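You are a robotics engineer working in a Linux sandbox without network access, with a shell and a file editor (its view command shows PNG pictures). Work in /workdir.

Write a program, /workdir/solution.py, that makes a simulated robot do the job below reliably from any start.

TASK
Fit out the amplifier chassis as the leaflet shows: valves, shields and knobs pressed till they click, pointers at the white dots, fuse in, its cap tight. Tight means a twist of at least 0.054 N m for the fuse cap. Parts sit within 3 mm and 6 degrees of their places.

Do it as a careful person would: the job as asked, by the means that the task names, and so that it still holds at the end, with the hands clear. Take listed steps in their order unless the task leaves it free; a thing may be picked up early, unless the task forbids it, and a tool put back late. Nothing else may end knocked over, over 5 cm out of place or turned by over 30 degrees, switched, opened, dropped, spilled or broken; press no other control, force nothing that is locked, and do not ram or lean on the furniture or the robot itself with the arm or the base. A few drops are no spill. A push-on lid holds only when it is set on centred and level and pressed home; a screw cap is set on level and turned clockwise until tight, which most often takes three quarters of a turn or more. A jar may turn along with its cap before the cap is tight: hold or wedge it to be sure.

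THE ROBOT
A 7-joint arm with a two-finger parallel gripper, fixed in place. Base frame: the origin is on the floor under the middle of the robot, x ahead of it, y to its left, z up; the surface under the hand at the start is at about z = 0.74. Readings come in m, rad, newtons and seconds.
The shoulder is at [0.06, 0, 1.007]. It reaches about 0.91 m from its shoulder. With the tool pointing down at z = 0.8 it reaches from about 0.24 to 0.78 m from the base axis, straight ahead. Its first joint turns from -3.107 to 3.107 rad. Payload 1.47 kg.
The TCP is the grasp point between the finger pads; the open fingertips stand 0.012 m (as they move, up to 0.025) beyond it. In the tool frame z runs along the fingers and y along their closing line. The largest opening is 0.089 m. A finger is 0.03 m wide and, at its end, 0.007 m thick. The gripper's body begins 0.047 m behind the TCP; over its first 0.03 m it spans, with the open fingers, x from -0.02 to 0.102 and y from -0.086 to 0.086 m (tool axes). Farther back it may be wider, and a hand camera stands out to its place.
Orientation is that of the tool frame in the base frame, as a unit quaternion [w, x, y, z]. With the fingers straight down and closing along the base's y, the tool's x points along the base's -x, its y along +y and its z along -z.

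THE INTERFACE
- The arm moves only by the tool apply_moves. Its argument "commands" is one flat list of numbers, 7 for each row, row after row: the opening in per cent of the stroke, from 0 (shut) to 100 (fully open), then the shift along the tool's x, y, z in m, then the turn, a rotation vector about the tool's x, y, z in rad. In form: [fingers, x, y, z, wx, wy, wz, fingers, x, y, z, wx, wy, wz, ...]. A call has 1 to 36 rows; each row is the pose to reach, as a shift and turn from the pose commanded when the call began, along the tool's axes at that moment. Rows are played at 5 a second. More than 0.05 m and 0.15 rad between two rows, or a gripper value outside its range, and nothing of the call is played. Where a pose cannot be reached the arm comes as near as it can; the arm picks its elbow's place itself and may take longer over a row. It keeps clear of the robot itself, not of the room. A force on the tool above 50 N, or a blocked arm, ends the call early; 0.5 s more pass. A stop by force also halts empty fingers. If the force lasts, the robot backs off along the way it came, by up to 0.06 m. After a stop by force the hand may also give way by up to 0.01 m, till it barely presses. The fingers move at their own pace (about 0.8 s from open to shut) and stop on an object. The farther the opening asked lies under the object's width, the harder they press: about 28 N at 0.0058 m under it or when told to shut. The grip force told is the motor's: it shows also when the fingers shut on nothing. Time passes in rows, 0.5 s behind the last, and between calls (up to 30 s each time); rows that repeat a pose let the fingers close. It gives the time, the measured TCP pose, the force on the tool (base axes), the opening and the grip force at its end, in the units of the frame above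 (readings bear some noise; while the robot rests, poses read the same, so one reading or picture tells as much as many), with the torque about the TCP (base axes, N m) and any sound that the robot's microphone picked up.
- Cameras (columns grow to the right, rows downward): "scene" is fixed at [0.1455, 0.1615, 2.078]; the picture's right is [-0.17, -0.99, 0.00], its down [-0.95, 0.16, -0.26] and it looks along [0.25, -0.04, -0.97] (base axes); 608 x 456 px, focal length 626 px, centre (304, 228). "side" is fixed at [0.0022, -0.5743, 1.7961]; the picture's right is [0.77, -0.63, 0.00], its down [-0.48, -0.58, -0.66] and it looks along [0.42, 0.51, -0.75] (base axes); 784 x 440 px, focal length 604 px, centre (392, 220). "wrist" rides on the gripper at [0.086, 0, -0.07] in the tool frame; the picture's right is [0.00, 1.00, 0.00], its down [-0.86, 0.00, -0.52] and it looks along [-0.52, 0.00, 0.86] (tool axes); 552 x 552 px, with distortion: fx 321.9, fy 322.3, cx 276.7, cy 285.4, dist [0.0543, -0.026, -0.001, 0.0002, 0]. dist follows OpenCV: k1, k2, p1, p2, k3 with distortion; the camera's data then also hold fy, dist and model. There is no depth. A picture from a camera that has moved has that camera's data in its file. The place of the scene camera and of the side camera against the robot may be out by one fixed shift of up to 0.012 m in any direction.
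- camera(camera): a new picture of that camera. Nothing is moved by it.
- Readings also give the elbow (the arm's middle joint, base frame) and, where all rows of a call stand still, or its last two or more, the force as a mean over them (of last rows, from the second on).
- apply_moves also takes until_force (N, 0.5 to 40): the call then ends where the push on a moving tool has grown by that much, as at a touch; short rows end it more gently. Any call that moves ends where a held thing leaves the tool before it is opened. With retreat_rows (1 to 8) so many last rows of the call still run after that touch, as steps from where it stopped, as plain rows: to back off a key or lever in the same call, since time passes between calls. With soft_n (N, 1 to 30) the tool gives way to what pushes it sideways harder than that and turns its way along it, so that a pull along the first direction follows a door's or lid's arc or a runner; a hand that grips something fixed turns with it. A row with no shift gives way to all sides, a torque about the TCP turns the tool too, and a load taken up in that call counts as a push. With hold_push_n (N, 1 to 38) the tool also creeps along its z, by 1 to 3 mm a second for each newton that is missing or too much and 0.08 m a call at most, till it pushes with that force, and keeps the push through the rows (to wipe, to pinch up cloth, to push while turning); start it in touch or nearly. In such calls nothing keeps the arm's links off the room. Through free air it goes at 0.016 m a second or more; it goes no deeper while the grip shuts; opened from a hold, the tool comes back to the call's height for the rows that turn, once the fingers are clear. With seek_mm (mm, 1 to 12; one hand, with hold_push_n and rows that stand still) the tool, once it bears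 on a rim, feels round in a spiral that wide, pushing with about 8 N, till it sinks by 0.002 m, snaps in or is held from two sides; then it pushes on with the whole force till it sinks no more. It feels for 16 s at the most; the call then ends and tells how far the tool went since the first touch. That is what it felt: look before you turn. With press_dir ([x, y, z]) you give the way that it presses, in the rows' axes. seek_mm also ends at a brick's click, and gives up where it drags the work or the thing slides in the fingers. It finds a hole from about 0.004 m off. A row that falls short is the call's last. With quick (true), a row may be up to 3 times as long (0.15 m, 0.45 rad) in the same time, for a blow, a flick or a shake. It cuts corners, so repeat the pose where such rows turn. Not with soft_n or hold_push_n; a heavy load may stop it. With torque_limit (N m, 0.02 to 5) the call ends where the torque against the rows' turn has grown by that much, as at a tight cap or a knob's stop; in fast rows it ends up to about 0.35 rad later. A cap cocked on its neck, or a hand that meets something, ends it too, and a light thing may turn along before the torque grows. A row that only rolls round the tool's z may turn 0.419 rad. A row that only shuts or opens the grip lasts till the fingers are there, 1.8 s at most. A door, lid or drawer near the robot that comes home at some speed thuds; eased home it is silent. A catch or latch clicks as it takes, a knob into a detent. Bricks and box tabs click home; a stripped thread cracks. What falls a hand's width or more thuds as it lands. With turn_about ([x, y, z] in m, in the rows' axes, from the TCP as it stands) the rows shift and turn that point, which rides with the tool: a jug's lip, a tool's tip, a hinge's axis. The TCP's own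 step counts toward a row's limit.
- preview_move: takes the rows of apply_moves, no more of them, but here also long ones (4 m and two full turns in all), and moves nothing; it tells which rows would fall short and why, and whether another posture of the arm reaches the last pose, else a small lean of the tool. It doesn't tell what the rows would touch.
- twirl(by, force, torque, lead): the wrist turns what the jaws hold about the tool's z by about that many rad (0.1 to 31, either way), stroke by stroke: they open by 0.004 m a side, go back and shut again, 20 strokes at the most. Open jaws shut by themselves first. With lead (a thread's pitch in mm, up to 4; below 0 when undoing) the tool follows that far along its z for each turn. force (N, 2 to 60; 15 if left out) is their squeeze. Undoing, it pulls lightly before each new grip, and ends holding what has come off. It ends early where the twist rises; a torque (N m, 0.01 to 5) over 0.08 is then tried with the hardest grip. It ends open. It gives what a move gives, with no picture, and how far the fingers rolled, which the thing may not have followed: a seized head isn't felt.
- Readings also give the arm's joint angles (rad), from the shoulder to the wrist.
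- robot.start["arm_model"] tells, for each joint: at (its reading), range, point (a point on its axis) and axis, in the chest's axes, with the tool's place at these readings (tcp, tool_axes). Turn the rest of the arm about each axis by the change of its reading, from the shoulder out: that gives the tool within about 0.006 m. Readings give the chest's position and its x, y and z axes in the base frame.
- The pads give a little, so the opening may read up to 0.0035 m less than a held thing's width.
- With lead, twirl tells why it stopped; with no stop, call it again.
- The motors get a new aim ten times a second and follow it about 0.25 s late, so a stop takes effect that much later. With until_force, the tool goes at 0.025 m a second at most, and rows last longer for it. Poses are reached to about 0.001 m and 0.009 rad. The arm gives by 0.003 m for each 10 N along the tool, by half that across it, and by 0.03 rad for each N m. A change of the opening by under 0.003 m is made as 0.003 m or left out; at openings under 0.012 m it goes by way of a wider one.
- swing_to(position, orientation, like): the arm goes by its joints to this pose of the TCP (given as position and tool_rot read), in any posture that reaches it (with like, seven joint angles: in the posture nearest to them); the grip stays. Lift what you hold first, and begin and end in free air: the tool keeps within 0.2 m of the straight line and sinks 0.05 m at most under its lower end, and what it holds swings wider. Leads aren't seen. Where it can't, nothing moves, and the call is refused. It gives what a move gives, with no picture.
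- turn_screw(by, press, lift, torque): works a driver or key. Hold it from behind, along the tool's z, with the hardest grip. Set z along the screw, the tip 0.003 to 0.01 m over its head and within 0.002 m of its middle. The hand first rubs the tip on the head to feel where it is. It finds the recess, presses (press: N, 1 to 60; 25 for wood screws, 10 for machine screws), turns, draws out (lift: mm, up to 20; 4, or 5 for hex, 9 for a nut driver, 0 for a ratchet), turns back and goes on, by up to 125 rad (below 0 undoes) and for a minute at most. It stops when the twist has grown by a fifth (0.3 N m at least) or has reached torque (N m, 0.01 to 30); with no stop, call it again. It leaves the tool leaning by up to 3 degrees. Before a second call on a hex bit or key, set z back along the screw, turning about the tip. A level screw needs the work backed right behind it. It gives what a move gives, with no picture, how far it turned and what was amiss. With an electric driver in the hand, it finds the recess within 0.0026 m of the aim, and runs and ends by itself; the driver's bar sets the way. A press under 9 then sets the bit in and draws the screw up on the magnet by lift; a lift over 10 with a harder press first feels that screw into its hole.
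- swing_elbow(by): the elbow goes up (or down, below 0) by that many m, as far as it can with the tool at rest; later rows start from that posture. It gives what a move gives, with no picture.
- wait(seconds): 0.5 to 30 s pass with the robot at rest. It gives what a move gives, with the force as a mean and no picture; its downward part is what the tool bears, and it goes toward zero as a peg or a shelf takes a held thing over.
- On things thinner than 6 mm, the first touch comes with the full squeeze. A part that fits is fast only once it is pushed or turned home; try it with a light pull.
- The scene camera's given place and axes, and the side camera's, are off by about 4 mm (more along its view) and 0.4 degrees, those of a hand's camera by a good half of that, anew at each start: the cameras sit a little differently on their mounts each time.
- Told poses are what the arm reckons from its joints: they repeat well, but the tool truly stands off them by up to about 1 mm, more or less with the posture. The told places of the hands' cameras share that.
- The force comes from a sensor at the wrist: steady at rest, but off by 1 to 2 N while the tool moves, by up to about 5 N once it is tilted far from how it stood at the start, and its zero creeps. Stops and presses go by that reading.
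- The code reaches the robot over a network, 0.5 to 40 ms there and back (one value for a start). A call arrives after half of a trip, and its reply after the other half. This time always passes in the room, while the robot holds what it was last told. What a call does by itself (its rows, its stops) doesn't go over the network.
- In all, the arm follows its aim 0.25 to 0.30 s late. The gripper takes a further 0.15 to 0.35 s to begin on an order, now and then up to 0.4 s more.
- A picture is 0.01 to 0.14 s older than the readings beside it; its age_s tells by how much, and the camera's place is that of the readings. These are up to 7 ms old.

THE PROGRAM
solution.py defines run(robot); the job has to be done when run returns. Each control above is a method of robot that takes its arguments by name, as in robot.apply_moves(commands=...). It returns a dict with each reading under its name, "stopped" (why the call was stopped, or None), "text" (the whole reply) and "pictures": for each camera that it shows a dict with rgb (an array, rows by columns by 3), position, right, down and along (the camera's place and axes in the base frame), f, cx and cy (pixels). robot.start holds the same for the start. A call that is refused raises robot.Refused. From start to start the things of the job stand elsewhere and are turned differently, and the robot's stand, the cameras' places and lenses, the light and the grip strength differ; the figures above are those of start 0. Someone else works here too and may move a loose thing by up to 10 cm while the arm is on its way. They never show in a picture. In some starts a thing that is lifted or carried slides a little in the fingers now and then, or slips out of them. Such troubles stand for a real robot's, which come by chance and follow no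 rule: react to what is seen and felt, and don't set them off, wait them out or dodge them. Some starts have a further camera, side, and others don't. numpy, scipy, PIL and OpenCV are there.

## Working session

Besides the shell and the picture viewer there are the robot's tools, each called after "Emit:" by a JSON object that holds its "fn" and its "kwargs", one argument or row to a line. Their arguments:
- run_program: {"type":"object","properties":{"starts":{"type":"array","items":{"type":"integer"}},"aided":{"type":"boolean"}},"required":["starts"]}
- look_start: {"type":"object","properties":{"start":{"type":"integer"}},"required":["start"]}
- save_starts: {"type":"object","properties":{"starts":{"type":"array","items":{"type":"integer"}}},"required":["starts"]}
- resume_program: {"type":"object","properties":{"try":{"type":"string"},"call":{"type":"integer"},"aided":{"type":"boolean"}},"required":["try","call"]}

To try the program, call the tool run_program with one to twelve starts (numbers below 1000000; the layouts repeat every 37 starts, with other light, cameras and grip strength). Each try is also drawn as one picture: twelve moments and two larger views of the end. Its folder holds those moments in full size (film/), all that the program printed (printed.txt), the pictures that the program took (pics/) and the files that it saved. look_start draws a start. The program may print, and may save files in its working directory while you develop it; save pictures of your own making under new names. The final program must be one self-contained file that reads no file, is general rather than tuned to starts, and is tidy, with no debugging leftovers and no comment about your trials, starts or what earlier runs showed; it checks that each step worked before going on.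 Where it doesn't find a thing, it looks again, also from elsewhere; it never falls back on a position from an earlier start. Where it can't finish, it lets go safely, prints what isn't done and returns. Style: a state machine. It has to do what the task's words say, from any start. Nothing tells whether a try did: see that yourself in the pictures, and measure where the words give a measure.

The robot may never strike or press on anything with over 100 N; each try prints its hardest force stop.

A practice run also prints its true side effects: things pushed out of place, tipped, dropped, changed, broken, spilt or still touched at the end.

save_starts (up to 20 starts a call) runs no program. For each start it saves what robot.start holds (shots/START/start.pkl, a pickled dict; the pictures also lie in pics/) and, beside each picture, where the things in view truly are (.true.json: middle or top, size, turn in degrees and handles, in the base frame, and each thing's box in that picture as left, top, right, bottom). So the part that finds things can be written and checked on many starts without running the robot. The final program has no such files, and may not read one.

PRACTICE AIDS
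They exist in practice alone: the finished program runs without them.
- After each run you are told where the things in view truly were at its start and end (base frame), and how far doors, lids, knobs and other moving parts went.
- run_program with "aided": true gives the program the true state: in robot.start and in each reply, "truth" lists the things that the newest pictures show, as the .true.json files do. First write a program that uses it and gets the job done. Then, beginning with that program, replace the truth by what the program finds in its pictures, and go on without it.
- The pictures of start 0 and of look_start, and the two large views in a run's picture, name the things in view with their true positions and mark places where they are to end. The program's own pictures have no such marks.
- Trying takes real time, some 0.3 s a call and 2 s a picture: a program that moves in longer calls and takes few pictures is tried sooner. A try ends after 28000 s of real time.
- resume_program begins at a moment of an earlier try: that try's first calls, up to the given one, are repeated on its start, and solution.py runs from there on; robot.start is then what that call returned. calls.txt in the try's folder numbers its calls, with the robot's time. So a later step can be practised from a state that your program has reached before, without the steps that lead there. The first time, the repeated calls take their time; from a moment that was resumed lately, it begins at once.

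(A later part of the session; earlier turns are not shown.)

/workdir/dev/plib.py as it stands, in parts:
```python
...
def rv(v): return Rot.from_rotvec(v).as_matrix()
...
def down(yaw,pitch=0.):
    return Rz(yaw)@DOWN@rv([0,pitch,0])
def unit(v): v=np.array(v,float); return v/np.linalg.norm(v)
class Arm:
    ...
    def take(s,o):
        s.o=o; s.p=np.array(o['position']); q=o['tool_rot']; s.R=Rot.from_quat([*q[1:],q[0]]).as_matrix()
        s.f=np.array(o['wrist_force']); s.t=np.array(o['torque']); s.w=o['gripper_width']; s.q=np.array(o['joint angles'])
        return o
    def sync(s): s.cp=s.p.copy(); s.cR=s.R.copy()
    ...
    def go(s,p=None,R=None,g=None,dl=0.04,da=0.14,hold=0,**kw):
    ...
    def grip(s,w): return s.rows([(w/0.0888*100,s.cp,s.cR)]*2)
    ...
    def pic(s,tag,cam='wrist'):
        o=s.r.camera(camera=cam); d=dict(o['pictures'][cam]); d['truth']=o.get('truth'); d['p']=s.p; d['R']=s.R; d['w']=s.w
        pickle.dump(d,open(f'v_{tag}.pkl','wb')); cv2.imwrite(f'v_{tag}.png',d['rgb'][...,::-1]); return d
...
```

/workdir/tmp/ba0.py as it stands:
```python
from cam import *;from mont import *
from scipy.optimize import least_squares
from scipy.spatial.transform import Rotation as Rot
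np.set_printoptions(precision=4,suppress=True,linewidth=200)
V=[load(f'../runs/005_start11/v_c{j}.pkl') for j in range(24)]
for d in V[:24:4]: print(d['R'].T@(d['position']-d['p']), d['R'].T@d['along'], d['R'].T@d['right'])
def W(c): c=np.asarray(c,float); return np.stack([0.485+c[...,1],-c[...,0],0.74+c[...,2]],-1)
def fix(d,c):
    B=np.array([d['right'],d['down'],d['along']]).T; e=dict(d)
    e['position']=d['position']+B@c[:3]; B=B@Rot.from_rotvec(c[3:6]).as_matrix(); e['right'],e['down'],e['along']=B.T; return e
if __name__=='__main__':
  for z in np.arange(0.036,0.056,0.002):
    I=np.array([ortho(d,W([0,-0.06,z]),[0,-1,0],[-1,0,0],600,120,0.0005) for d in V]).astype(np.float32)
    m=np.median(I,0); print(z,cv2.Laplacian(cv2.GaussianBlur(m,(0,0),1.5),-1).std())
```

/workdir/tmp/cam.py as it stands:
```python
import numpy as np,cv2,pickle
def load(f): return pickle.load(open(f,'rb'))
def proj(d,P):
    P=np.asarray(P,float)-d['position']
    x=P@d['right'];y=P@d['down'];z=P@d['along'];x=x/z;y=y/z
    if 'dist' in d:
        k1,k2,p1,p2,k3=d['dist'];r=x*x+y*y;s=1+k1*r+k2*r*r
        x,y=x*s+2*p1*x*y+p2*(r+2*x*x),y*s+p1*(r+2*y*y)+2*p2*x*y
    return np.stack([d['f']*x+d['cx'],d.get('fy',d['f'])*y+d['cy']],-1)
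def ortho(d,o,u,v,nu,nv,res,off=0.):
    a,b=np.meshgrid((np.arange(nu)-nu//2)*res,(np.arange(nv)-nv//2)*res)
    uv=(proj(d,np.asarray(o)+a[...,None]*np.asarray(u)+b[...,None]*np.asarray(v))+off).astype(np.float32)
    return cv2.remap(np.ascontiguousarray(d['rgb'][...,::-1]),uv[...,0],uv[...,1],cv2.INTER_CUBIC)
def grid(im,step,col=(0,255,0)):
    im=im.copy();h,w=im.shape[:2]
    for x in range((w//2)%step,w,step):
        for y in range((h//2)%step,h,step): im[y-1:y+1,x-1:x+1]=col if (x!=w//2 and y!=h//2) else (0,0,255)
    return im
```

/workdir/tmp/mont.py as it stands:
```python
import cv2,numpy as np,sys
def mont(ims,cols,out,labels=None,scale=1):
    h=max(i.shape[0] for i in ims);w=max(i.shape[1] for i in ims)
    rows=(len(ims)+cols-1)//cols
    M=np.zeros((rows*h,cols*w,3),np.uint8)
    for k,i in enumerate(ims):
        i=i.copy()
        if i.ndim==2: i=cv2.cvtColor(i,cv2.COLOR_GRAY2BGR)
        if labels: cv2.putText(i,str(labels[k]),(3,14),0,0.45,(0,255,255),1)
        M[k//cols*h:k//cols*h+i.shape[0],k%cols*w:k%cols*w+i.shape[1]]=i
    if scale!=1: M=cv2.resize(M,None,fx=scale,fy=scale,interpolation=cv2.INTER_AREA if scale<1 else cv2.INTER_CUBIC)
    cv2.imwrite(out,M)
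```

View /workdir/tmp/a.png

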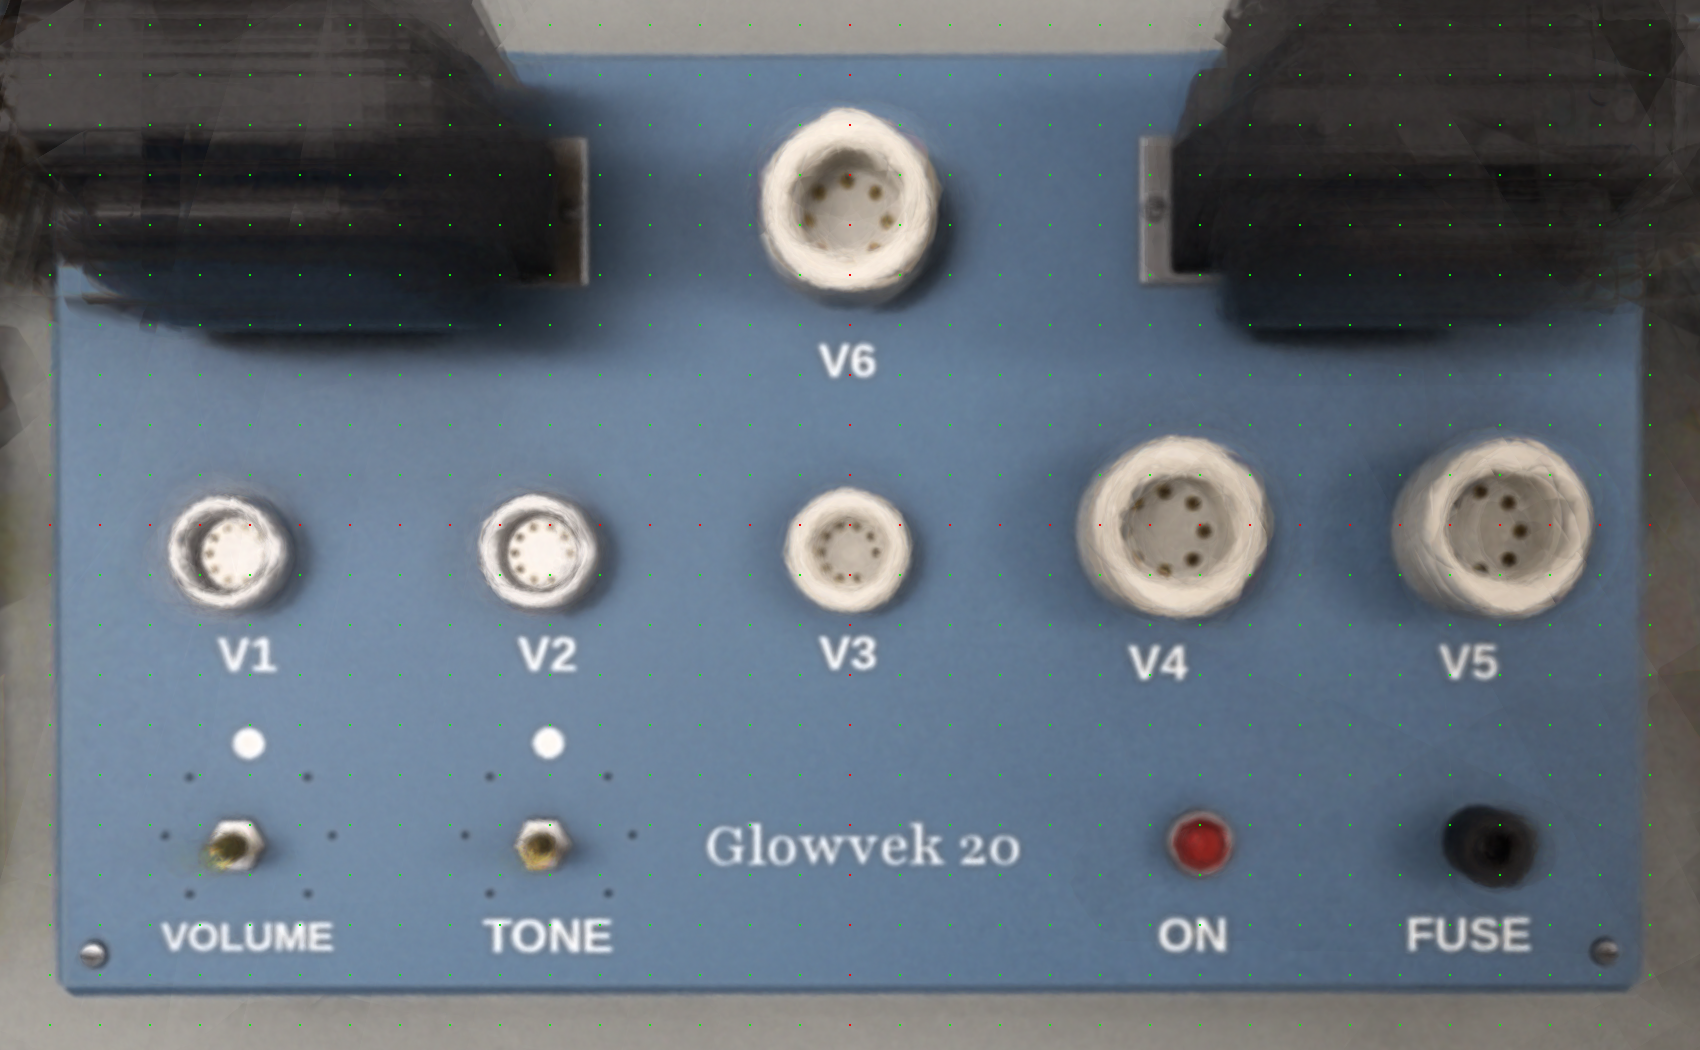

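```bash
cd /workdir/tmp; cat > ba2.py <<'E'
from ba0 import *
from scipy.ndimage import map_coordinates as mc
from scipy.optimize import minimize
c=np.load('c11.npy');U=[fix(d,c) for d in V]
G=[np.log(d['rgb'].astype(np.float32)+10) for d in U]
th=np.linspace(0,2*np.pi,48,endpoint=False)
def sup(x,y,r,z):
    r,z=np.broadcast_arrays(r,z);out=[]
    for d,g in zip(U,G):
        s=[]
        for e in(-.0004,.0004):
            P=np.stack([x+(r[...,None]+e)*np.cos(th),y+(r[...,None]+e)*np.sin(th),z[...,None]+0*th],-1)
            uv=proj(d,W(P)).astype(np.float32).reshape(-1,48,2)
            s.append(cv2.remap(g,uv[...,0],uv[...,1],cv2.INTER_CUBIC))
        out.append(np.sqrt(np.linalg.norm(s[1]-s[0],axis=-1)).mean(-1).reshape(r.shape))
    return np.mean(out,0)
F={'V1':(-.1204,-.006),'V2':(-.0604,-.006),'V3':(-.0004,-.006),'V4':(.0616,-.002),'V5':(.1236,-.002),'V6':(-.0004,.060),'K1':(-.1204,-.062),'F':(.1236,-.062)}
ims=[]
for n,(x,y) in F.items():
    r,z=np.meshgrid(np.arange(.001,.022,.00025),np.arange(.085,.045,-.0005))
    S=sup(x,y,r,z); pk=(S==cv2.dilate(S,np.ones((9,5))))
    idx=sorted(zip(-S[pk],r[pk],z[pk]))[:3]
    for s,r0,z0 in idx:
        o=minimize(lambda p:-sup(p[0]/1e3,p[1]/1e3,np.array([p[2]/1e3]),np.array([p[3]/1e3]))[0],np.array([x,y,r0,z0])*1e3,method='Nelder-Mead',options=dict(xatol=.02,fatol=1e-4,initial_simplex=np.array([x,y,r0,z0])*1e3+np.r_[np.zeros((1,4)),np.eye(4)*.5]))
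        print(n,np.round(o.x,2),round(-o.fun,3))
    ims.append(cv2.resize(np.uint8(255*(S/S.max())**2),None,fx=2.5,fy=5))
mont(ims,8,'a.png',list(F))
ims=[]
for z in (.098,.104,.108,.113):
    m=np.median(np.array([ortho(d,W([0,.06,z]),[0,-1,0],[-1,0,0],700,200,.0005) for d in U]),0);ims.append(grid(np.uint8(255*(m/255)**.6),20))
mont(ims,2,'b.png',[98,104,108,113])
E
python3 ba2.py | tail -24
```

```text
V1 [-120.48   -5.79    8.48   55.63] 0.571
V1 [-119.72   -5.73    9.28   60.39] 0.584
V1 [-120.92   -6.36    6.6    62.  ] 0.583
V2 [-60.94  -6.32   7.13  60.81] 0.773
V2 [-61.41  -5.54   6.76  56.05] 0.788
V2 [-61.41  -5.61  11.31  61.84] 0.846
V3 [-0.43 -5.48 12.18 60.86] 0.891
V3 [-0.4  -5.5   6.78 60.64] 0.728
V3 [-0.21 -6.12  5.37 53.55] 0.503
V4 [62.6  -1.38 17.55 66.47] 0.904
V4 [62.65 -1.36 10.12 66.22] 0.798
V4 [61.34 -1.93  7.69 55.86] 0.494
V5 [125.62  -1.26  17.57  66.68] 0.711
V5 [125.7   -1.24  10.13  66.37] 0.677
V5 [123.41  -2.09   8.08  66.19] 0.474
V6 [-0.53 60.49 17.57 66.54] 0.934
V6 [-0.51 60.49 10.13 66.28] 0.786
V6 [-0.6  60.48  6.58 55.99] 0.518
K1 [-120.49  -61.91    3.74   59.6 ] 0.563
K1 [-120.43  -62.08   -0.     56.59] 0.777
K1 [-119.63  -62.64   -0.     67.99] 0.761
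F [125.77 -63.22   3.44  62.58] 0.845
F [125.8  -63.22   3.45  62.54] 0.845
F [123.68 -62.     6.71  60.45] 0.585
```

View /workdir/tmp/b.png

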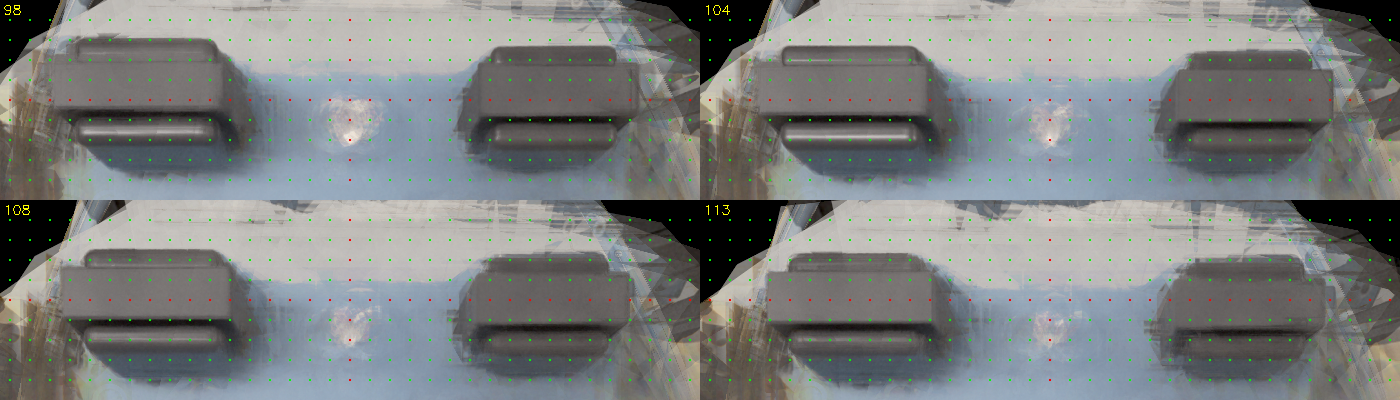

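```bash
cd /workdir
cat >> dev/plib.py <<'E'
LOG=open('log.txt','w')
def print(*a): LOG.write(' '.join(map(str,a))+'\n'); LOG.flush()
def tip(w): return 0.012+np.sqrt(.055**2-(w/2-.009)**2)-0.042
class Arm2(Arm):
    def rows(s,poses,**kw):
        o=Arm.rows(s,poses,**kw); s.sync(); return o
    def say(s,tag=''):
        ex=[l for l in s.o['text'].split('\n') if l.split(':')[0] not in('clock','position','tool_rot','wrist_force','torque','gripper_width','grip_force','joint angles','elbow','chest position','chest axes','mean force',"joints allow a turn about the tool's z of")]
        print(tag,'t%.0f'%s.o['clock'],'p',s.p,'f',s.f,'tq',s.t,'w',s.w,'gf',s.o['grip_force'],ex,s.o['stopped'])
    def dz(s,d,**kw): return s.go(s.p+[0,0,d],**kw)
    def tr(s,name,near):
        T=[t for t in s.r.camera(camera='wrist')['truth'] if t['name']==name]
        if T:
            t=min(T,key=lambda t:np.linalg.norm(np.array(t['centre'][:2])-near[:2])); print('   truth',t['name'],t['centre'],t['yaw'],t['tilt'],t['foot_top_z'])
E
cat > dev/p3.py <<'E'
def W(x,y): return np.array([0.4856+y,-x+0.0004])
def run(robot):
    a=Arm2(robot)
    R=down(-2.356)
    def job(name,src,ztip,d,dst,ztipend,Rp=R,Rd=R,push=30):
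        print('==',name)
        a.go([*src,0.97],Rp,g=(d+.018)/.0888*100)
        a.go([*src,ztip+tip(d)+0.03],Rp); a.go([*src,ztip+tip(d)],Rp);a.say('at')
        a.grip(d-0.007 if d>0.01 else 0);a.say('grip')
        a.dz(0.004,dl=0.002);a.say('lift4')
        a.dz(0.015,dl=0.005);a.say('lift19')
        a.go([*src,0.97],Rp);a.go([*dst,0.97],Rd);a.say('over')
        a.pic(name.replace(' ','')+'0')
        z=ztipend+tip(d)
        if name=='valve shield':
            a.go([*dst,z+0.07],Rd)
        a.go([*dst,z+0.025],Rd,dl=0.02);a.go([*dst,z+0.02],Rd,hold=2);a.say('pre');a.pic(name.replace(' ','')+'1')
        a.dz(-0.03,dl=0.002,until_force=3);a.say('touch');a.tr(name,dst)
        if push:
            for F in (8,15,22,30):
                a.rows([(a.g,a.p,a.R)]*8,hold_push_n=F);a.say(f'push{F}')
            a.tr(name,dst)
            a.dz(0.009,dl=0.002);a.say('up');
        if name=='fuse cap':
            a.rows([(a.g,a.p,a.R)]*8,hold_push_n=4);a.say('p4')
            for k in range(2):
                a.take(robot.twirl(by=12,force=20,torque=0.1,lead=1.5));a.sync();a.say('twirl');a.tr(name,dst)
        a.grip(d+0.016);a.say('open');a.tr(name,dst)
        a.go([*dst,0.97],a.R);a.pic(name.replace(' ','')+'2')
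    job('small valve',(0.428,0.246),0.780,0.022,W(-.122,-.006),0.780+0.039)
    job('valve shield',(0.545,-0.315),0.785,0.028,W(-.122,-.006),0.785+0.038)
    job('brown rectifier valve',(0.4925,0.246),0.795,0.037,W(0,.06),0.795+0.044)
    job('black output valve',(0.4275,0.316),0.80,0.030,W(0.063,-.002),0.80+0.044)
    job('red knob',(0.481,-0.324),0.763,0.019,W(-.122,-.064),0.763+0.043,Rp=down(np.radians(58-180)),Rd=down(np.radians(-180)))
    job('amplifier fuse',(0.410,-0.263),0.769,0.006,W(.126,-.064),0.769+0.04,push=0)
    job('fuse cap',(0.420,-0.333),0.763,0.022,W(.126,-.064),0.763+0.04,push=0)
E
cat dev/plib.py dev/p3.py > solution.py
```

```text
(no output)
```

Emit:
{"fn": "run_program", "kwargs": {
  "starts": [11],
  "aided": true
}}

```text
start 11: the program ran to its end; ended at 253 s after 162 calls; force stops 0; side effects: none; picture: runs/006_start11/film.png
truly, at the start (base frame, m): amplifier chassis middle [0.485, 0.0, 0.796], turned -90.0 degrees; amplifier fuse middle [0.41, -0.263, 0.761], turned -82.0 degrees; small valve middle [0.576, 0.194, 0.751], turned -15.0 degrees; small valve middle [0.492, 0.316, 0.784], turned -90.0 degrees; small valve middle [0.428, 0.246, 0.784], turned -90.0 degrees; valve shield middle [0.523, -0.215, 0.77], turned 98.0 degrees; valve shield middle [0.545, -0.315, 0.787], turned -82.0 degrees; black output valve middle [0.557, 0.316, 0.795], turned -90.0 degrees; black output valve middle [0.427, 0.316, 0.795], turned -90.0 degrees; brown rectifier valve middle [0.493, 0.246, 0.792], turned -90.0 degrees; red knob middle [0.481, -0.324, 0.766], turned -32.0 degrees; cream knob middle [0.471, -0.255, 0.766], turned -152.0 degrees; fuse cap middle [0.42, -0.333, 0.767], turned -82.0 degrees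; valve block middle [0.493, 0.281, 0.751], turned -90.0 degrees
truly, at the end (base frame, m): amplifier chassis middle [0.485, 0.0, 0.796], turned -90.0 degrees; amplifier fuse middle [0.421, -0.126, 0.801], turned -97.0 degrees; small valve middle [0.576, 0.194, 0.751], turned -15.0 degrees; small valve middle [0.492, 0.316, 0.784], turned -90.0 degrees; small valve middle [0.48, 0.123, 0.827], turned -90.0 degrees; valve shield middle [0.523, -0.214, 0.77], turned 98.0 degrees; valve shield middle [0.479, 0.122, 0.827], turned -75.0 degrees; black output valve middle [0.557, 0.316, 0.795], turned -90.0 degrees; black output valve middle [0.483, -0.063, 0.842], turned -90.0 degrees; brown rectifier valve middle [0.549, 0.001, 0.843], turned -89.0 degrees; red knob middle [0.421, 0.122, 0.808], turned -90.0 degrees; cream knob middle [0.471, -0.255, 0.766], turned -152.0 degrees; fuse cap middle [0.421, -0.126, 0.81], turned -80.0 degrees; fittings block middle [0.476, -0.289, 0.748], turned -82.0 degrees; amplifier leaflet middle [0.75, -0.083, 0.873], turned -91.0 degrees
```

```bash
cd /workdir; cat runs/006*/log.txt
```

```text
== small valve
at t6 p [0.4283 0.2459 0.8053] f [0.5 0.  0.1] tq [-0.01  0.06  0.  ] w 0.0396 gf 0.0 [] None
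grip t8 p [0.4279 0.247  0.8052] f [0.3 0.  0. ] tq [-0.01  0.03  0.  ] w 0.0208 gf 22.0 [] None
lift4 t9 p [0.4278 0.2466 0.8099] f [ 0.1  0.  -0.2] tq [0.   0.01 0.01] w 0.0208 gf 22.0 [] None
lift19 t10 p [0.428  0.2466 0.8243] f [0. 0. 0.] tq [ 0.    0.   -0.01] w 0.0208 gf 21.5 [] None
over t13 p [0.4795 0.122  0.9695] f [ 0.3 -0.2 -0.3] tq [0.01 0.04 0.  ] w 0.0208 gf 21.5 [] None
pre t16 p [0.4797 0.1221 0.864 ] f [0.2 0.  0. ] tq [-0.01  0.02  0.  ] w 0.0208 gf 22.0 [] None
touch t18 p [0.4804 0.1221 0.8526] f [ 0.2 -0.2  0.9] tq [0.02 0.02 0.  ] w 0.0208 gf 21.3 ["stopped in row 9: the force on the tool changed by as much as was asked; the commanded pose now lies on the row's line, as far along as the tool got"] stopped in row 9: the force on the tool changed by as much as was asked; the commanded pose now lies on the row's line, as far along as the tool got
   truth small valve [0.48, 0.121, 0.832] -90.0 0 [0.803, 0.86]
push8 t21 p [0.4799 0.1229 0.8512] f [-2.1  0.6  8.3] tq [0.06 0.12 0.01] w 0.0208 gf 21.5 [] None
push15 t23 p [0.4799 0.1227 0.8461] f [-6.5 -0.3 14.9] tq [-0.07  0.25 -0.01] w 0.0208 gf 22.0 ['heard: snap'] None
push22 t25 p [0.48   0.1228 0.8461] f [-9.6 -1.2 21.2] tq [-0.12  0.28 -0.01] w 0.0208 gf 21.7 [] None
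push30 t27 p [0.4802 0.1233 0.8451] f [-13.5  -2.5  29.8] tq [-0.08  0.36  0.01] w 0.0208 gf 21.8 [] None
   truth small valve [0.479, 0.122, 0.825] -90.0 0 [0.796, 0.854]
up t29 p [0.48   0.1233 0.845 ] f [-2.7  0.6  9.7] tq [ 0.03  0.06 -0.01] w 0.0208 gf 21.1 [] None
open t30 p [0.4799 0.1233 0.845 ] f [0.1 0.1 0.1] tq [-0.02  0.02  0.  ] w 0.038 gf 0.0 [] None
   truth small valve [0.479, 0.122, 0.825] -90.0 0 [0.796, 0.854]
== valve shield
at t37 p [ 0.545  -0.3153  0.8103] f [ 0.1 -0.1  0.6] tq [0.   0.01 0.01] w 0.046 gf 0.0 [] None
grip t39 p [ 0.5446 -0.3142  0.8089] f [ 0.1 -0.3  0.4] tq [0.04 0.02 0.01] w 0.0281 gf 27.4 [] None
lift4 t40 p [ 0.5455 -0.3146  0.8135] f [ 0.2 -0.3 -0.2] tq [0.03 0.03 0.01] w 0.0281 gf 27.9 [] None
lift19 t41 p [ 0.5454 -0.3149  0.8289] f [ 0.1 -0.2  0. ] tq [0.02 0.01 0.  ] w 0.0281 gf 27.3 [] None
over t46 p [0.4802 0.1226 0.9703] f [ 0.2 -0.3  0.4] tq [0.04 0.04 0.  ] w 0.0281 gf 26.8 [] None
pre t49 p [0.4793 0.122  0.8679] f [ 0.3 -0.1  0.1] tq [0.02 0.04 0.  ] w 0.0281 gf 26.6 [] None
touch t51 p [0.4793 0.1222 0.8558] f [ 0.3 -0.3  0.6] tq [0.05 0.07 0.  ] w 0.0281 gf 26.5 ["stopped in row 9: the force on the tool changed by as much as was asked; the commanded pose now lies on the row's line, as far along as the tool got"] stopped in row 9: the force on the tool changed by as much as was asked; the commanded pose now lies on the row's line, as far along as the tool got
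   truth valve shield [0.48, 0.122, 0.834] -79.0 0 [0.802, 0.865]
push8 t53 p [0.4797 0.1225 0.8555] f [-1.   0.8  5.4] tq [ 0.11  0.17 -0.02] w 0.0276 gf 26.9 [] None
push15 t56 p [0.481  0.1231 0.8548] f [-4.7 -0.3 15.7] tq [0.09 0.47 0.01] w 0.0276 gf 26.8 [] None
push22 t58 p [0.4828 0.1256 0.8519] f [-3.5  2.8 19.9] tq [ 0.23  0.46 -0.07] w 0.0276 gf 27.0 [] None
push30 t60 p [0.4814 0.1252 0.8261] f [-5.3  3.3 19.4] tq [ 0.04  0.22 -0.03] w 0.0272 gf 26.6 ['heard: snap'] None
   truth valve shield [0.479, 0.122, 0.827] -75.0 0 [0.795, 0.858]
up t62 p [0.4813 0.1252 0.8261] f [3.1 6.  1.3] tq [ 0.14 -0.03 -0.02] w 0.0272 gf 25.9 [] None
open t63 p [0.4813 0.1252 0.8261] f [ 0.1 -0.2  0.2] tq [ 0.02  0.01 -0.01] w 0.0436 gf 0.0 [] None
   truth valve shield [0.479, 0.122, 0.827] -75.0 0 [0.795, 0.858]
== brown rectifier valve
at t68 p [0.4926 0.2461 0.8194] f [ 0.4 -0.2  0.1] tq [0.02 0.06 0.  ] w 0.0548 gf 0.0 [] None
grip t70 p [0.4915 0.2456 0.8194] f [ 0.3 -0.3  0.2] tq [0.   0.05 0.  ] w 0.0356 gf 16.1 [] None
lift4 t72 p [0.4922 0.2458 0.8229] f [ 0.2 -0.1 -0.2] tq [0.01 0.03 0.  ] w 0.0356 gf 15.8 [] None
lift19 t73 p [0.4922 0.2457 0.8381] f [ 0.2 -0.2 -0.3] tq [ 0.01  0.03 -0.01] w 0.0356 gf 16.8 [] None
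over t76 p [0.5461 0.0004 0.9685] f [ 0.3 -0.2 -0.5] tq [0.02 0.05 0.  ] w 0.0356 gf 16.5 [] None
pre t79 p [0.5449 0.001  0.8832] f [ 0.3 -0.2 -0.3] tq [0.03 0.04 0.  ] w 0.0356 gf 16.0 [] None
touch t81 p [0.5456 0.0007 0.8759] f [0.3 0.  0.2] tq [-0.04  0.03  0.  ] w 0.0356 gf 16.7 ["stopped in row 6: the force on the tool changed by as much as was asked; the commanded pose now lies on the row's line, as far along as the tool got"] stopped in row 6: the force on the tool changed by as much as was asked; the commanded pose now lies on the row's line, as far along as the tool got
   truth brown rectifier valve [0.546, 0.0, 0.849] -90.0 1 [0.806, 0.892]
push8 t83 p [0.546  0.0011 0.8716] f [-0.7  0.2  5.3] tq [0.05 0.08 0.  ] w 0.0356 gf 16.3 [] None
push15 t85 p [0.5486 0.0029 0.8695] f [-1.2  2.4 13.9] tq [0.16 0.15 0.01] w 0.0356 gf 16.5 [] None
push22 t87 p [0.5504 0.0027 0.8677] f [-1.4  2.1 21. ] tq [0.12 0.1  0.02] w 0.0356 gf 16.7 [] None
push30 t89 p [0.551  0.0026 0.8531] f [-1.6  1.5 21.4] tq [0.06 0.03 0.  ] w 0.0352 gf 16.9 [] None
   truth brown rectifier valve [0.55, 0.002, 0.842] -89.0 8 [0.797, 0.888]
up t91 p [0.5498 0.0017 0.8531] f [4.5 0.8 6.1] tq [ 0.02 -0.12  0.01] w 0.0352 gf 15.4 [] None
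open t93 p [0.5498 0.0017 0.8531] f [ 0.2 -0.1  0.2] tq [0.   0.03 0.  ] w 0.0528 gf 0.0 [] None
   truth brown rectifier valve [0.549, 0.001, 0.843] -89.0 7 [0.798, 0.888]
== black output valve
at t98 p [0.4284 0.3161 0.824 ] f [ 0.2 -0.1 -0.3] tq [0.01 0.01 0.  ] w 0.048 gf 0.0 [] None
grip t100 p [0.4284 0.3159 0.8247] f [0.2 0.  0.2] tq [ 0.01  0.01 -0.01] w 0.0281 gf 16.4 [] None
lift4 t101 p [0.4279 0.3158 0.8283] f [ 0.3  0.  -0.4] tq [ 0.01  0.04 -0.01] w 0.0281 gf 16.5 [] None
lift19 t103 p [0.4285 0.3159 0.8432] f [ 0.1 -0.3 -0.1] tq [0.04 0.   0.  ] w 0.0281 gf 15.8 [] None
over t107 p [ 0.4846 -0.0629  0.9683] f [ 0.1 -0.5 -0.3] tq [ 0.06  0.01 -0.01] w 0.0281 gf 15.8 [] None
pre t110 p [ 0.4847 -0.0618  0.8934] f [-1.9  1.3 13.3] tq [0.2  0.2  0.02] w 0.0281 gf 15.9 [] None
touch t111 p [ 0.4846 -0.0628  0.8925] f [ 2.2 -0.1  0.6] tq [ 0.07 -0.15  0.  ] w 0.0281 gf 16.2 ["stopped in row 3: the force on the tool changed by as much as was asked; the commanded pose now lies on the row's line, as far along as the tool got"] stopped in row 3: the force on the tool changed by as much as was asked; the commanded pose now lies on the row's line, as far along as the tool got
   truth black output valve [0.484, -0.064, 0.846] -90.0 1 [0.8, 0.892]
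push8 t113 p [ 0.484  -0.0629  0.8926] f [ 1.7 -0.3  6.9] tq [-0.01 -0.1  -0.02] w 0.0281 gf 15.9 [] None
push15 t115 p [ 0.4844 -0.0629  0.8925] f [-0.9 -0.3 14.8] tq [0.06 0.13 0.01] w 0.0281 gf 15.9 [] None
push22 t117 p [ 0.4853 -0.0625  0.8871] f [-3.8  2.2 21.4] tq [ 0.12  0.2  -0.01] w 0.0281 gf 16.0 ['heard: snap'] None
push30 t120 p [ 0.4847 -0.0615  0.874 ] f [-4.8  3.8 22.1] tq [ 0.19  0.25 -0.02] w 0.0276 gf 16.1 [] None
   truth black output valve [0.483, -0.063, 0.842] -90.0 0 [0.796, 0.888]
up t121 p [ 0.4843 -0.0613  0.8735] f [2.7 2.5 4. ] tq [ 0.14 -0.13 -0.01] w 0.0281 gf 15.9 [] None
open t123 p [ 0.4843 -0.0613  0.8735] f [ 0.2 -0.3  0.2] tq [0.03 0.02 0.  ] w 0.046 gf 0.1 [] None
   truth black output valve [0.483, -0.063, 0.842] -90.0 0 [0.796, 0.888]
== red knob
at t129 p [ 0.482  -0.3239  0.7875] f [ 0.5 -0.2 -0.1] tq [0.03 0.05 0.  ] w 0.0372 gf 0.1 [] None
grip t131 p [ 0.4816 -0.3237  0.7879] f [ 0.2 -0.1  0.1] tq [0.01 0.02 0.01] w 0.0196 gf 27.8 [] None
lift4 t132 p [ 0.4817 -0.3236  0.7917] f [ 0.4 -0.1 -0.2] tq [0.02 0.05 0.  ] w 0.0196 gf 27.9 [] None
lift19 t133 p [ 0.4815 -0.3236  0.8069] f [ 0.2 -0.4 -0.1] tq [0.05 0.02 0.  ] w 0.0196 gf 27.7 [] None
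over t138 p [0.4245 0.1223 0.9687] f [ 0.5 -0.5  0. ] tq [0.05 0.05 0.  ] w 0.0192 gf 27.9 [] None
pre t141 p [0.4217 0.1223 0.8517] f [ 0.3 -0.2 -0.1] tq [0.03 0.04 0.  ] w 0.0192 gf 27.7 [] None
touch t143 p [0.4223 0.1225 0.8357] f [-0.2 -0.3  0.2] tq [0.02 0.03 0.01] w 0.0192 gf 27.9 ["stopped in row 11: the force on the tool changed by as much as was asked; the commanded pose now lies on the row's line, as far along as the tool got"] stopped in row 11: the force on the tool changed by as much as was asked; the commanded pose now lies on the row's line, as far along as the tool got
   truth red knob [0.423, 0.122, 0.818] -90.0 0 [0.808, 0.828]
push8 t145 p [0.4224 0.1225 0.8357] f [-3.8 -1.6  9.4] tq [0.   0.17 0.01] w 0.0192 gf 27.5 [] None
push15 t148 p [0.4223 0.1225 0.8357] f [-5.1 -2.1 15. ] tq [-0.03  0.24  0.02] w 0.0192 gf 28.2 [] None
push22 t150 p [0.4224 0.1226 0.8356] f [-7.8 -3.1 21.9] tq [-0.04  0.34  0.02] w 0.0192 gf 27.8 [] None
push30 t152 p [0.4223 0.1226 0.8355] f [-11.   -4.2  29.1] tq [-0.06  0.43  0.02] w 0.0192 gf 28.3 [] None
   truth red knob [0.422, 0.122, 0.818] -90.0 0 [0.808, 0.828]
up t153 p [0.4223 0.1227 0.8355] f [-3.9 -1.7  9.5] tq [0.02 0.15 0.01] w 0.0192 gf 28.3 [] None
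open t155 p [0.422  0.1226 0.8352] f [ 0.3 -0.1  0.1] tq [0.02 0.03 0.01] w 0.0352 gf 0.1 [] None
   truth red knob [0.421, 0.122, 0.808] -90.0 0 [0.798, 0.819]
== amplifier fuse
at t161 p [ 0.4096 -0.2636  0.7935] f [ 0.7 -0.1  0.4] tq [0.01 0.09 0.  ] w 0.0244 gf 0.1 [] None
grip t163 p [ 0.4095 -0.2632  0.7934] f [ 0.5 -0.4  0.4] tq [0.06 0.06 0.  ] w 0.0064 gf 26.7 [] None
lift4 t164 p [ 0.4103 -0.2631  0.798 ] f [ 0.5 -0.2  0.2] tq [0.03 0.07 0.01] w 0.0064 gf 26.3 [] None
lift19 t165 p [ 0.4094 -0.2629  0.8127] f [0.2 0.  0. ] tq [ 0.01  0.02 -0.01] w 0.0064 gf 26.6 [] None
over t168 p [ 0.4208 -0.1253  0.969 ] f [ 0.3 -0.3  0. ] tq [0.05 0.04 0.  ] w 0.0064 gf 27.1 [] None
pre t171 p [ 0.4217 -0.1252  0.854 ] f [ 0.3 -0.2  0.1] tq [0.03 0.03 0.  ] w 0.0064 gf 27.1 [] None
touch t172 p [ 0.4217 -0.1255  0.852 ] f [ 0.1 -0.1  0.3] tq [0.02 0.02 0.  ] w 0.0064 gf 26.9 ["stopped in row 3: the force on the tool changed by as much as was asked; the commanded pose now lies on the row's line, as far along as the tool got"] stopped in row 3: the force on the tool changed by as much as was asked; the commanded pose now lies on the row's line, as far along as the tool got
   truth amplifier fuse [0.422, -0.126, 0.82] -82.0 0 [0.804, 0.836]
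open t174 p [ 0.4218 -0.1255  0.852 ] f [ 0.3 -0.2  0.2] tq [0.02 0.03 0.  ] w 0.022 gf 0.0 [] None
   truth amplifier fuse [0.421, -0.126, 0.801] -97.0 0 [0.785, 0.817]
== fuse cap
at t179 p [ 0.4204 -0.3326  0.7877] f [ 0.  -0.3  0.3] tq [ 0.04 -0.02  0.  ] w 0.04 gf 0.0 [] None
grip t181 p [ 0.4202 -0.3323  0.7872] f [0.1 0.1 0.2] tq [-0.02  0.01  0.01] w 0.0216 gf 27.1 [] None
lift4 t182 p [ 0.4197 -0.3325  0.7917] f [0.3 0.  0.1] tq [0.01 0.02 0.  ] w 0.0216 gf 26.7 [] None
lift19 t183 p [ 0.4205 -0.3329  0.8077] f [ 0.  -0.1  0.1] tq [0. 0. 0.] w 0.0216 gf 27.4 [] None
over t187 p [ 0.4217 -0.1269  0.9694] f [ 0.1 -0.3  0. ] tq [ 0.03  0.   -0.01] w 0.0216 gf 27.1 [] None
pre t191 p [ 0.4212 -0.1259  0.848 ] f [0.2 0.  0.2] tq [0.   0.01 0.01] w 0.0216 gf 27.3 [] None
touch t193 p [ 0.4214 -0.1257  0.8352] f [ 0.2 -0.1  0.1] tq [0.01 0.02 0.01] w 0.0216 gf 27.3 ["stopped in row 9: the force on the tool changed by as much as was asked; the commanded pose now lies on the row's line, as far along as the tool got"] stopped in row 9: the force on the tool changed by as much as was asked; the commanded pose now lies on the row's line, as far along as the tool got
   truth fuse cap [0.422, -0.126, 0.815] -82.0 0 [0.804, 0.827]
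p4 t196 p [ 0.4209 -0.1258  0.8324] f [-4.   0.1  4.2] tq [-0.06  0.04  0.02] w 0.0212 gf 26.8 [] None
twirl t236 p [ 0.4209 -0.126   0.8294] f [ 0.3 -0.3  0.2] tq [0.03 0.04 0.  ] w 0.0332 gf 0.0 ['fingers rolled: 12.008', 'strokes: 5'] None
   truth fuse cap [0.421, -0.126, 0.81] -57.0 0 [0.798, 0.821]
twirl t250 p [ 0.4212 -0.1265  0.8294] f [ 0.1 -0.2  0.1] tq [0.03 0.01 0.  ] w 0.0328 gf 0.0 ['fingers rolled: 0.471', 'strokes: 2', 'stopped: the twist at the wrist rose to the torque asked for'] the twist at the wrist rose to the torque asked for
   truth fuse cap [0.421, -0.126, 0.81] -80.0 0 [0.798, 0.821]
open t251 p [ 0.4212 -0.1265  0.8294] f [ 0.1 -0.2  0. ] tq [0.03 0.01 0.  ] w 0.0376 gf 0.1 [] None
   truth fuse cap [0.421, -0.126, 0.81] -80.0 0 [0.798, 0.821]
```

```bash
cd /workdir
cd tmp; python3 -c "
from mont import *
n=['smallvalve1','valveshield1','brownrectifiervalve1','blackoutputvalve1','redknob1','amplifierfuse1','fusecap1','smallvalve0','brownrectifiervalve0','blackoutputvalve0']
ims=[cv2.imread(f'../runs/006_start11/v_{k}.png')[230:530,187:367] for k in n]
mont(ims,5,'a.png',scale=2)"
```

```text
(no output)
```

View /workdir/tmp/a.png

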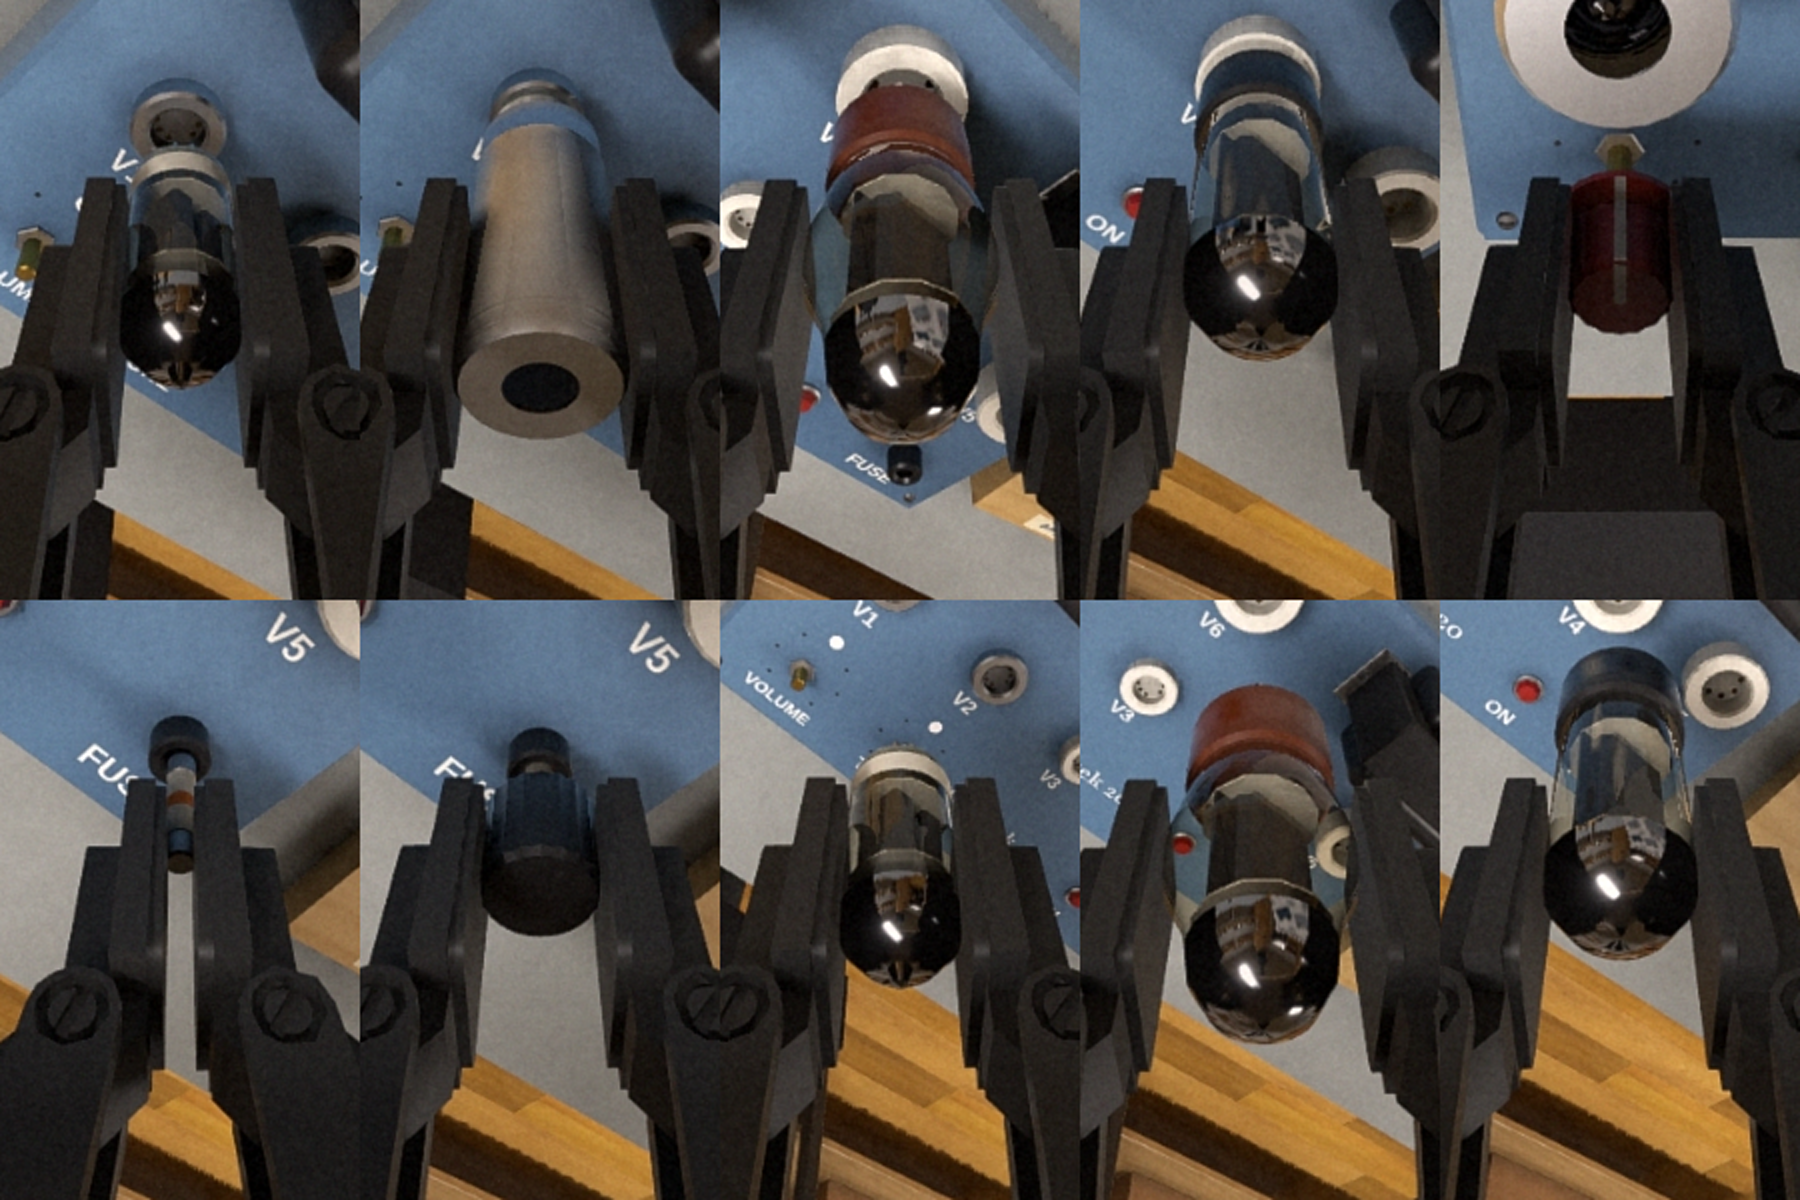

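```bash
cd /workdir; cat >> dev/plib.py <<'E'
def chain(M,q):
    R=np.eye(3);t=np.zeros(3);P=[];A=[]
    for i in range(7):
        p=np.array(M['point'][i]);ax=unit(M['axis'][i]);P.append(R@p+t);A.append(R@ax)
        Q=rv(ax*(q[i]-M['at'][i]));t=t+R@(p-Q@p);R=R@Q
    return np.array(P),np.array(A),R@np.array(M['tcp'])+t
def comp(M,q,R):
    P,A,t=chain(M,q);J=np.cross(A,t-P).T
    return J@np.diag(1/np.array([1500,1500,1000,1000,1000,800,800.]))@J.T+R@np.diag([.2e-3,.2e-3,.3e-3])@R.T
E
sed -i "s/,ex,s.o\['stopped'\])/,[e[:70] for e in ex])/" dev/plib.py
cat > dev/p4.py <<'E'
def W(x,y): return np.array([0.4856+y,-x+0.0004])
def run(robot):
    a=Arm2(robot);M=robot.start['arm_model']
    R=down(-2.356)
    a.go([.43,.2,.97],R)
    def raw(c,**k): a.take(robot.apply_moves(commands=c,**k));a.sync();return a.p*1000
    print('zero',[raw([100,0,0,0,0,0,0]) for k in range(5)])
    print('zero3',[raw([100,0,0,0,0,0,0]*3) for k in range(3)])
    print('tiny',[raw([100,0,0,0.0003,0,0,0]) for k in range(5)])
    print('5mm',[raw([100,0,0,0.005*(-1)**k,0,0,0]) for k in range(6)])
    print('5mmuf',[raw([100,0,0,0.005*(-1)**k,0,0,0],until_force=3) for k in range(6)])
    print('grip',[raw([60+10*(k%2),0,0,0,0,0,0]) for k in range(4)])
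    def job(name,src,ztip,d,dst,ztipend,top,Rp=R,Rd=R,push=30):
        print('==',name)
        a.go([*src,0.95],Rp,g=(d+.018)/.0888*100)
        a.go([*src,ztip+tip(d)],Rp);a.say('at')
        a.rows([(max(0,d-.007)/.0888*100,a.p,a.R)]);a.say('grip')
        x=Rp[:,0];off=Rd[:2,0]*(x[:2]@(a.p[:2]-src))
        a.go([*src,0.97],Rp);a.go([*dst+off,0.97],Rd)
        z=ztipend+tip(d)
        a.go([*dst+off,z+(0.025 if 'shield' not in name else .07)],Rd);a.say('pre')
        a.go([*dst+off,z-.01],Rd,dl=0.004,until_force=3);a.say('touch');a.tr(name,dst)
        a.rows([((d+.008)/.0888*100,a.p,a.R)]);a.say('open');a.tr(name,dst)
        a.go([*dst,top+0.024+0.02],Rd); a.rows([(0,a.p,a.R)]);a.say('shut')
        a.go([*dst,top+0.015],Rd,dl=0.004,until_force=3);a.say('touch');a.tr(name,dst)
        v=comp(M,a.q,a.R)@[0,0,-1];print(v*1000)
        for k in range(4):
            a.go(a.p+v*9,dl=0.002);a.say('push')
        a.tr(name,dst)
        a.go(a.p-v*30,dl=0.004);a.say('back')
        a.go([*dst,0.97],a.R);a.tr(name,dst)
        if 'shield' in name: a.tr('small valve',dst)
    job('small valve',(0.428,0.246),0.780,0.022,W(-.122,-.006),0.780+0.041,.854)
    job('valve shield',(0.545,-0.315),0.785,0.028,W(-.122,-.006),0.785+0.039,.858)
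    job('brown rectifier valve',(0.4925,0.246),0.795,0.037,W(0,.06),0.795+0.046,.881)
    job('red knob',(0.481,-0.324),0.763,0.019,W(-.122,-.064),0.763+0.043,.817,Rp=down(np.radians(58-180)),Rd=down(np.radians(-180)))
E
cat dev/plib.py dev/p4.py > solution.py
```

```text
(no output)
```

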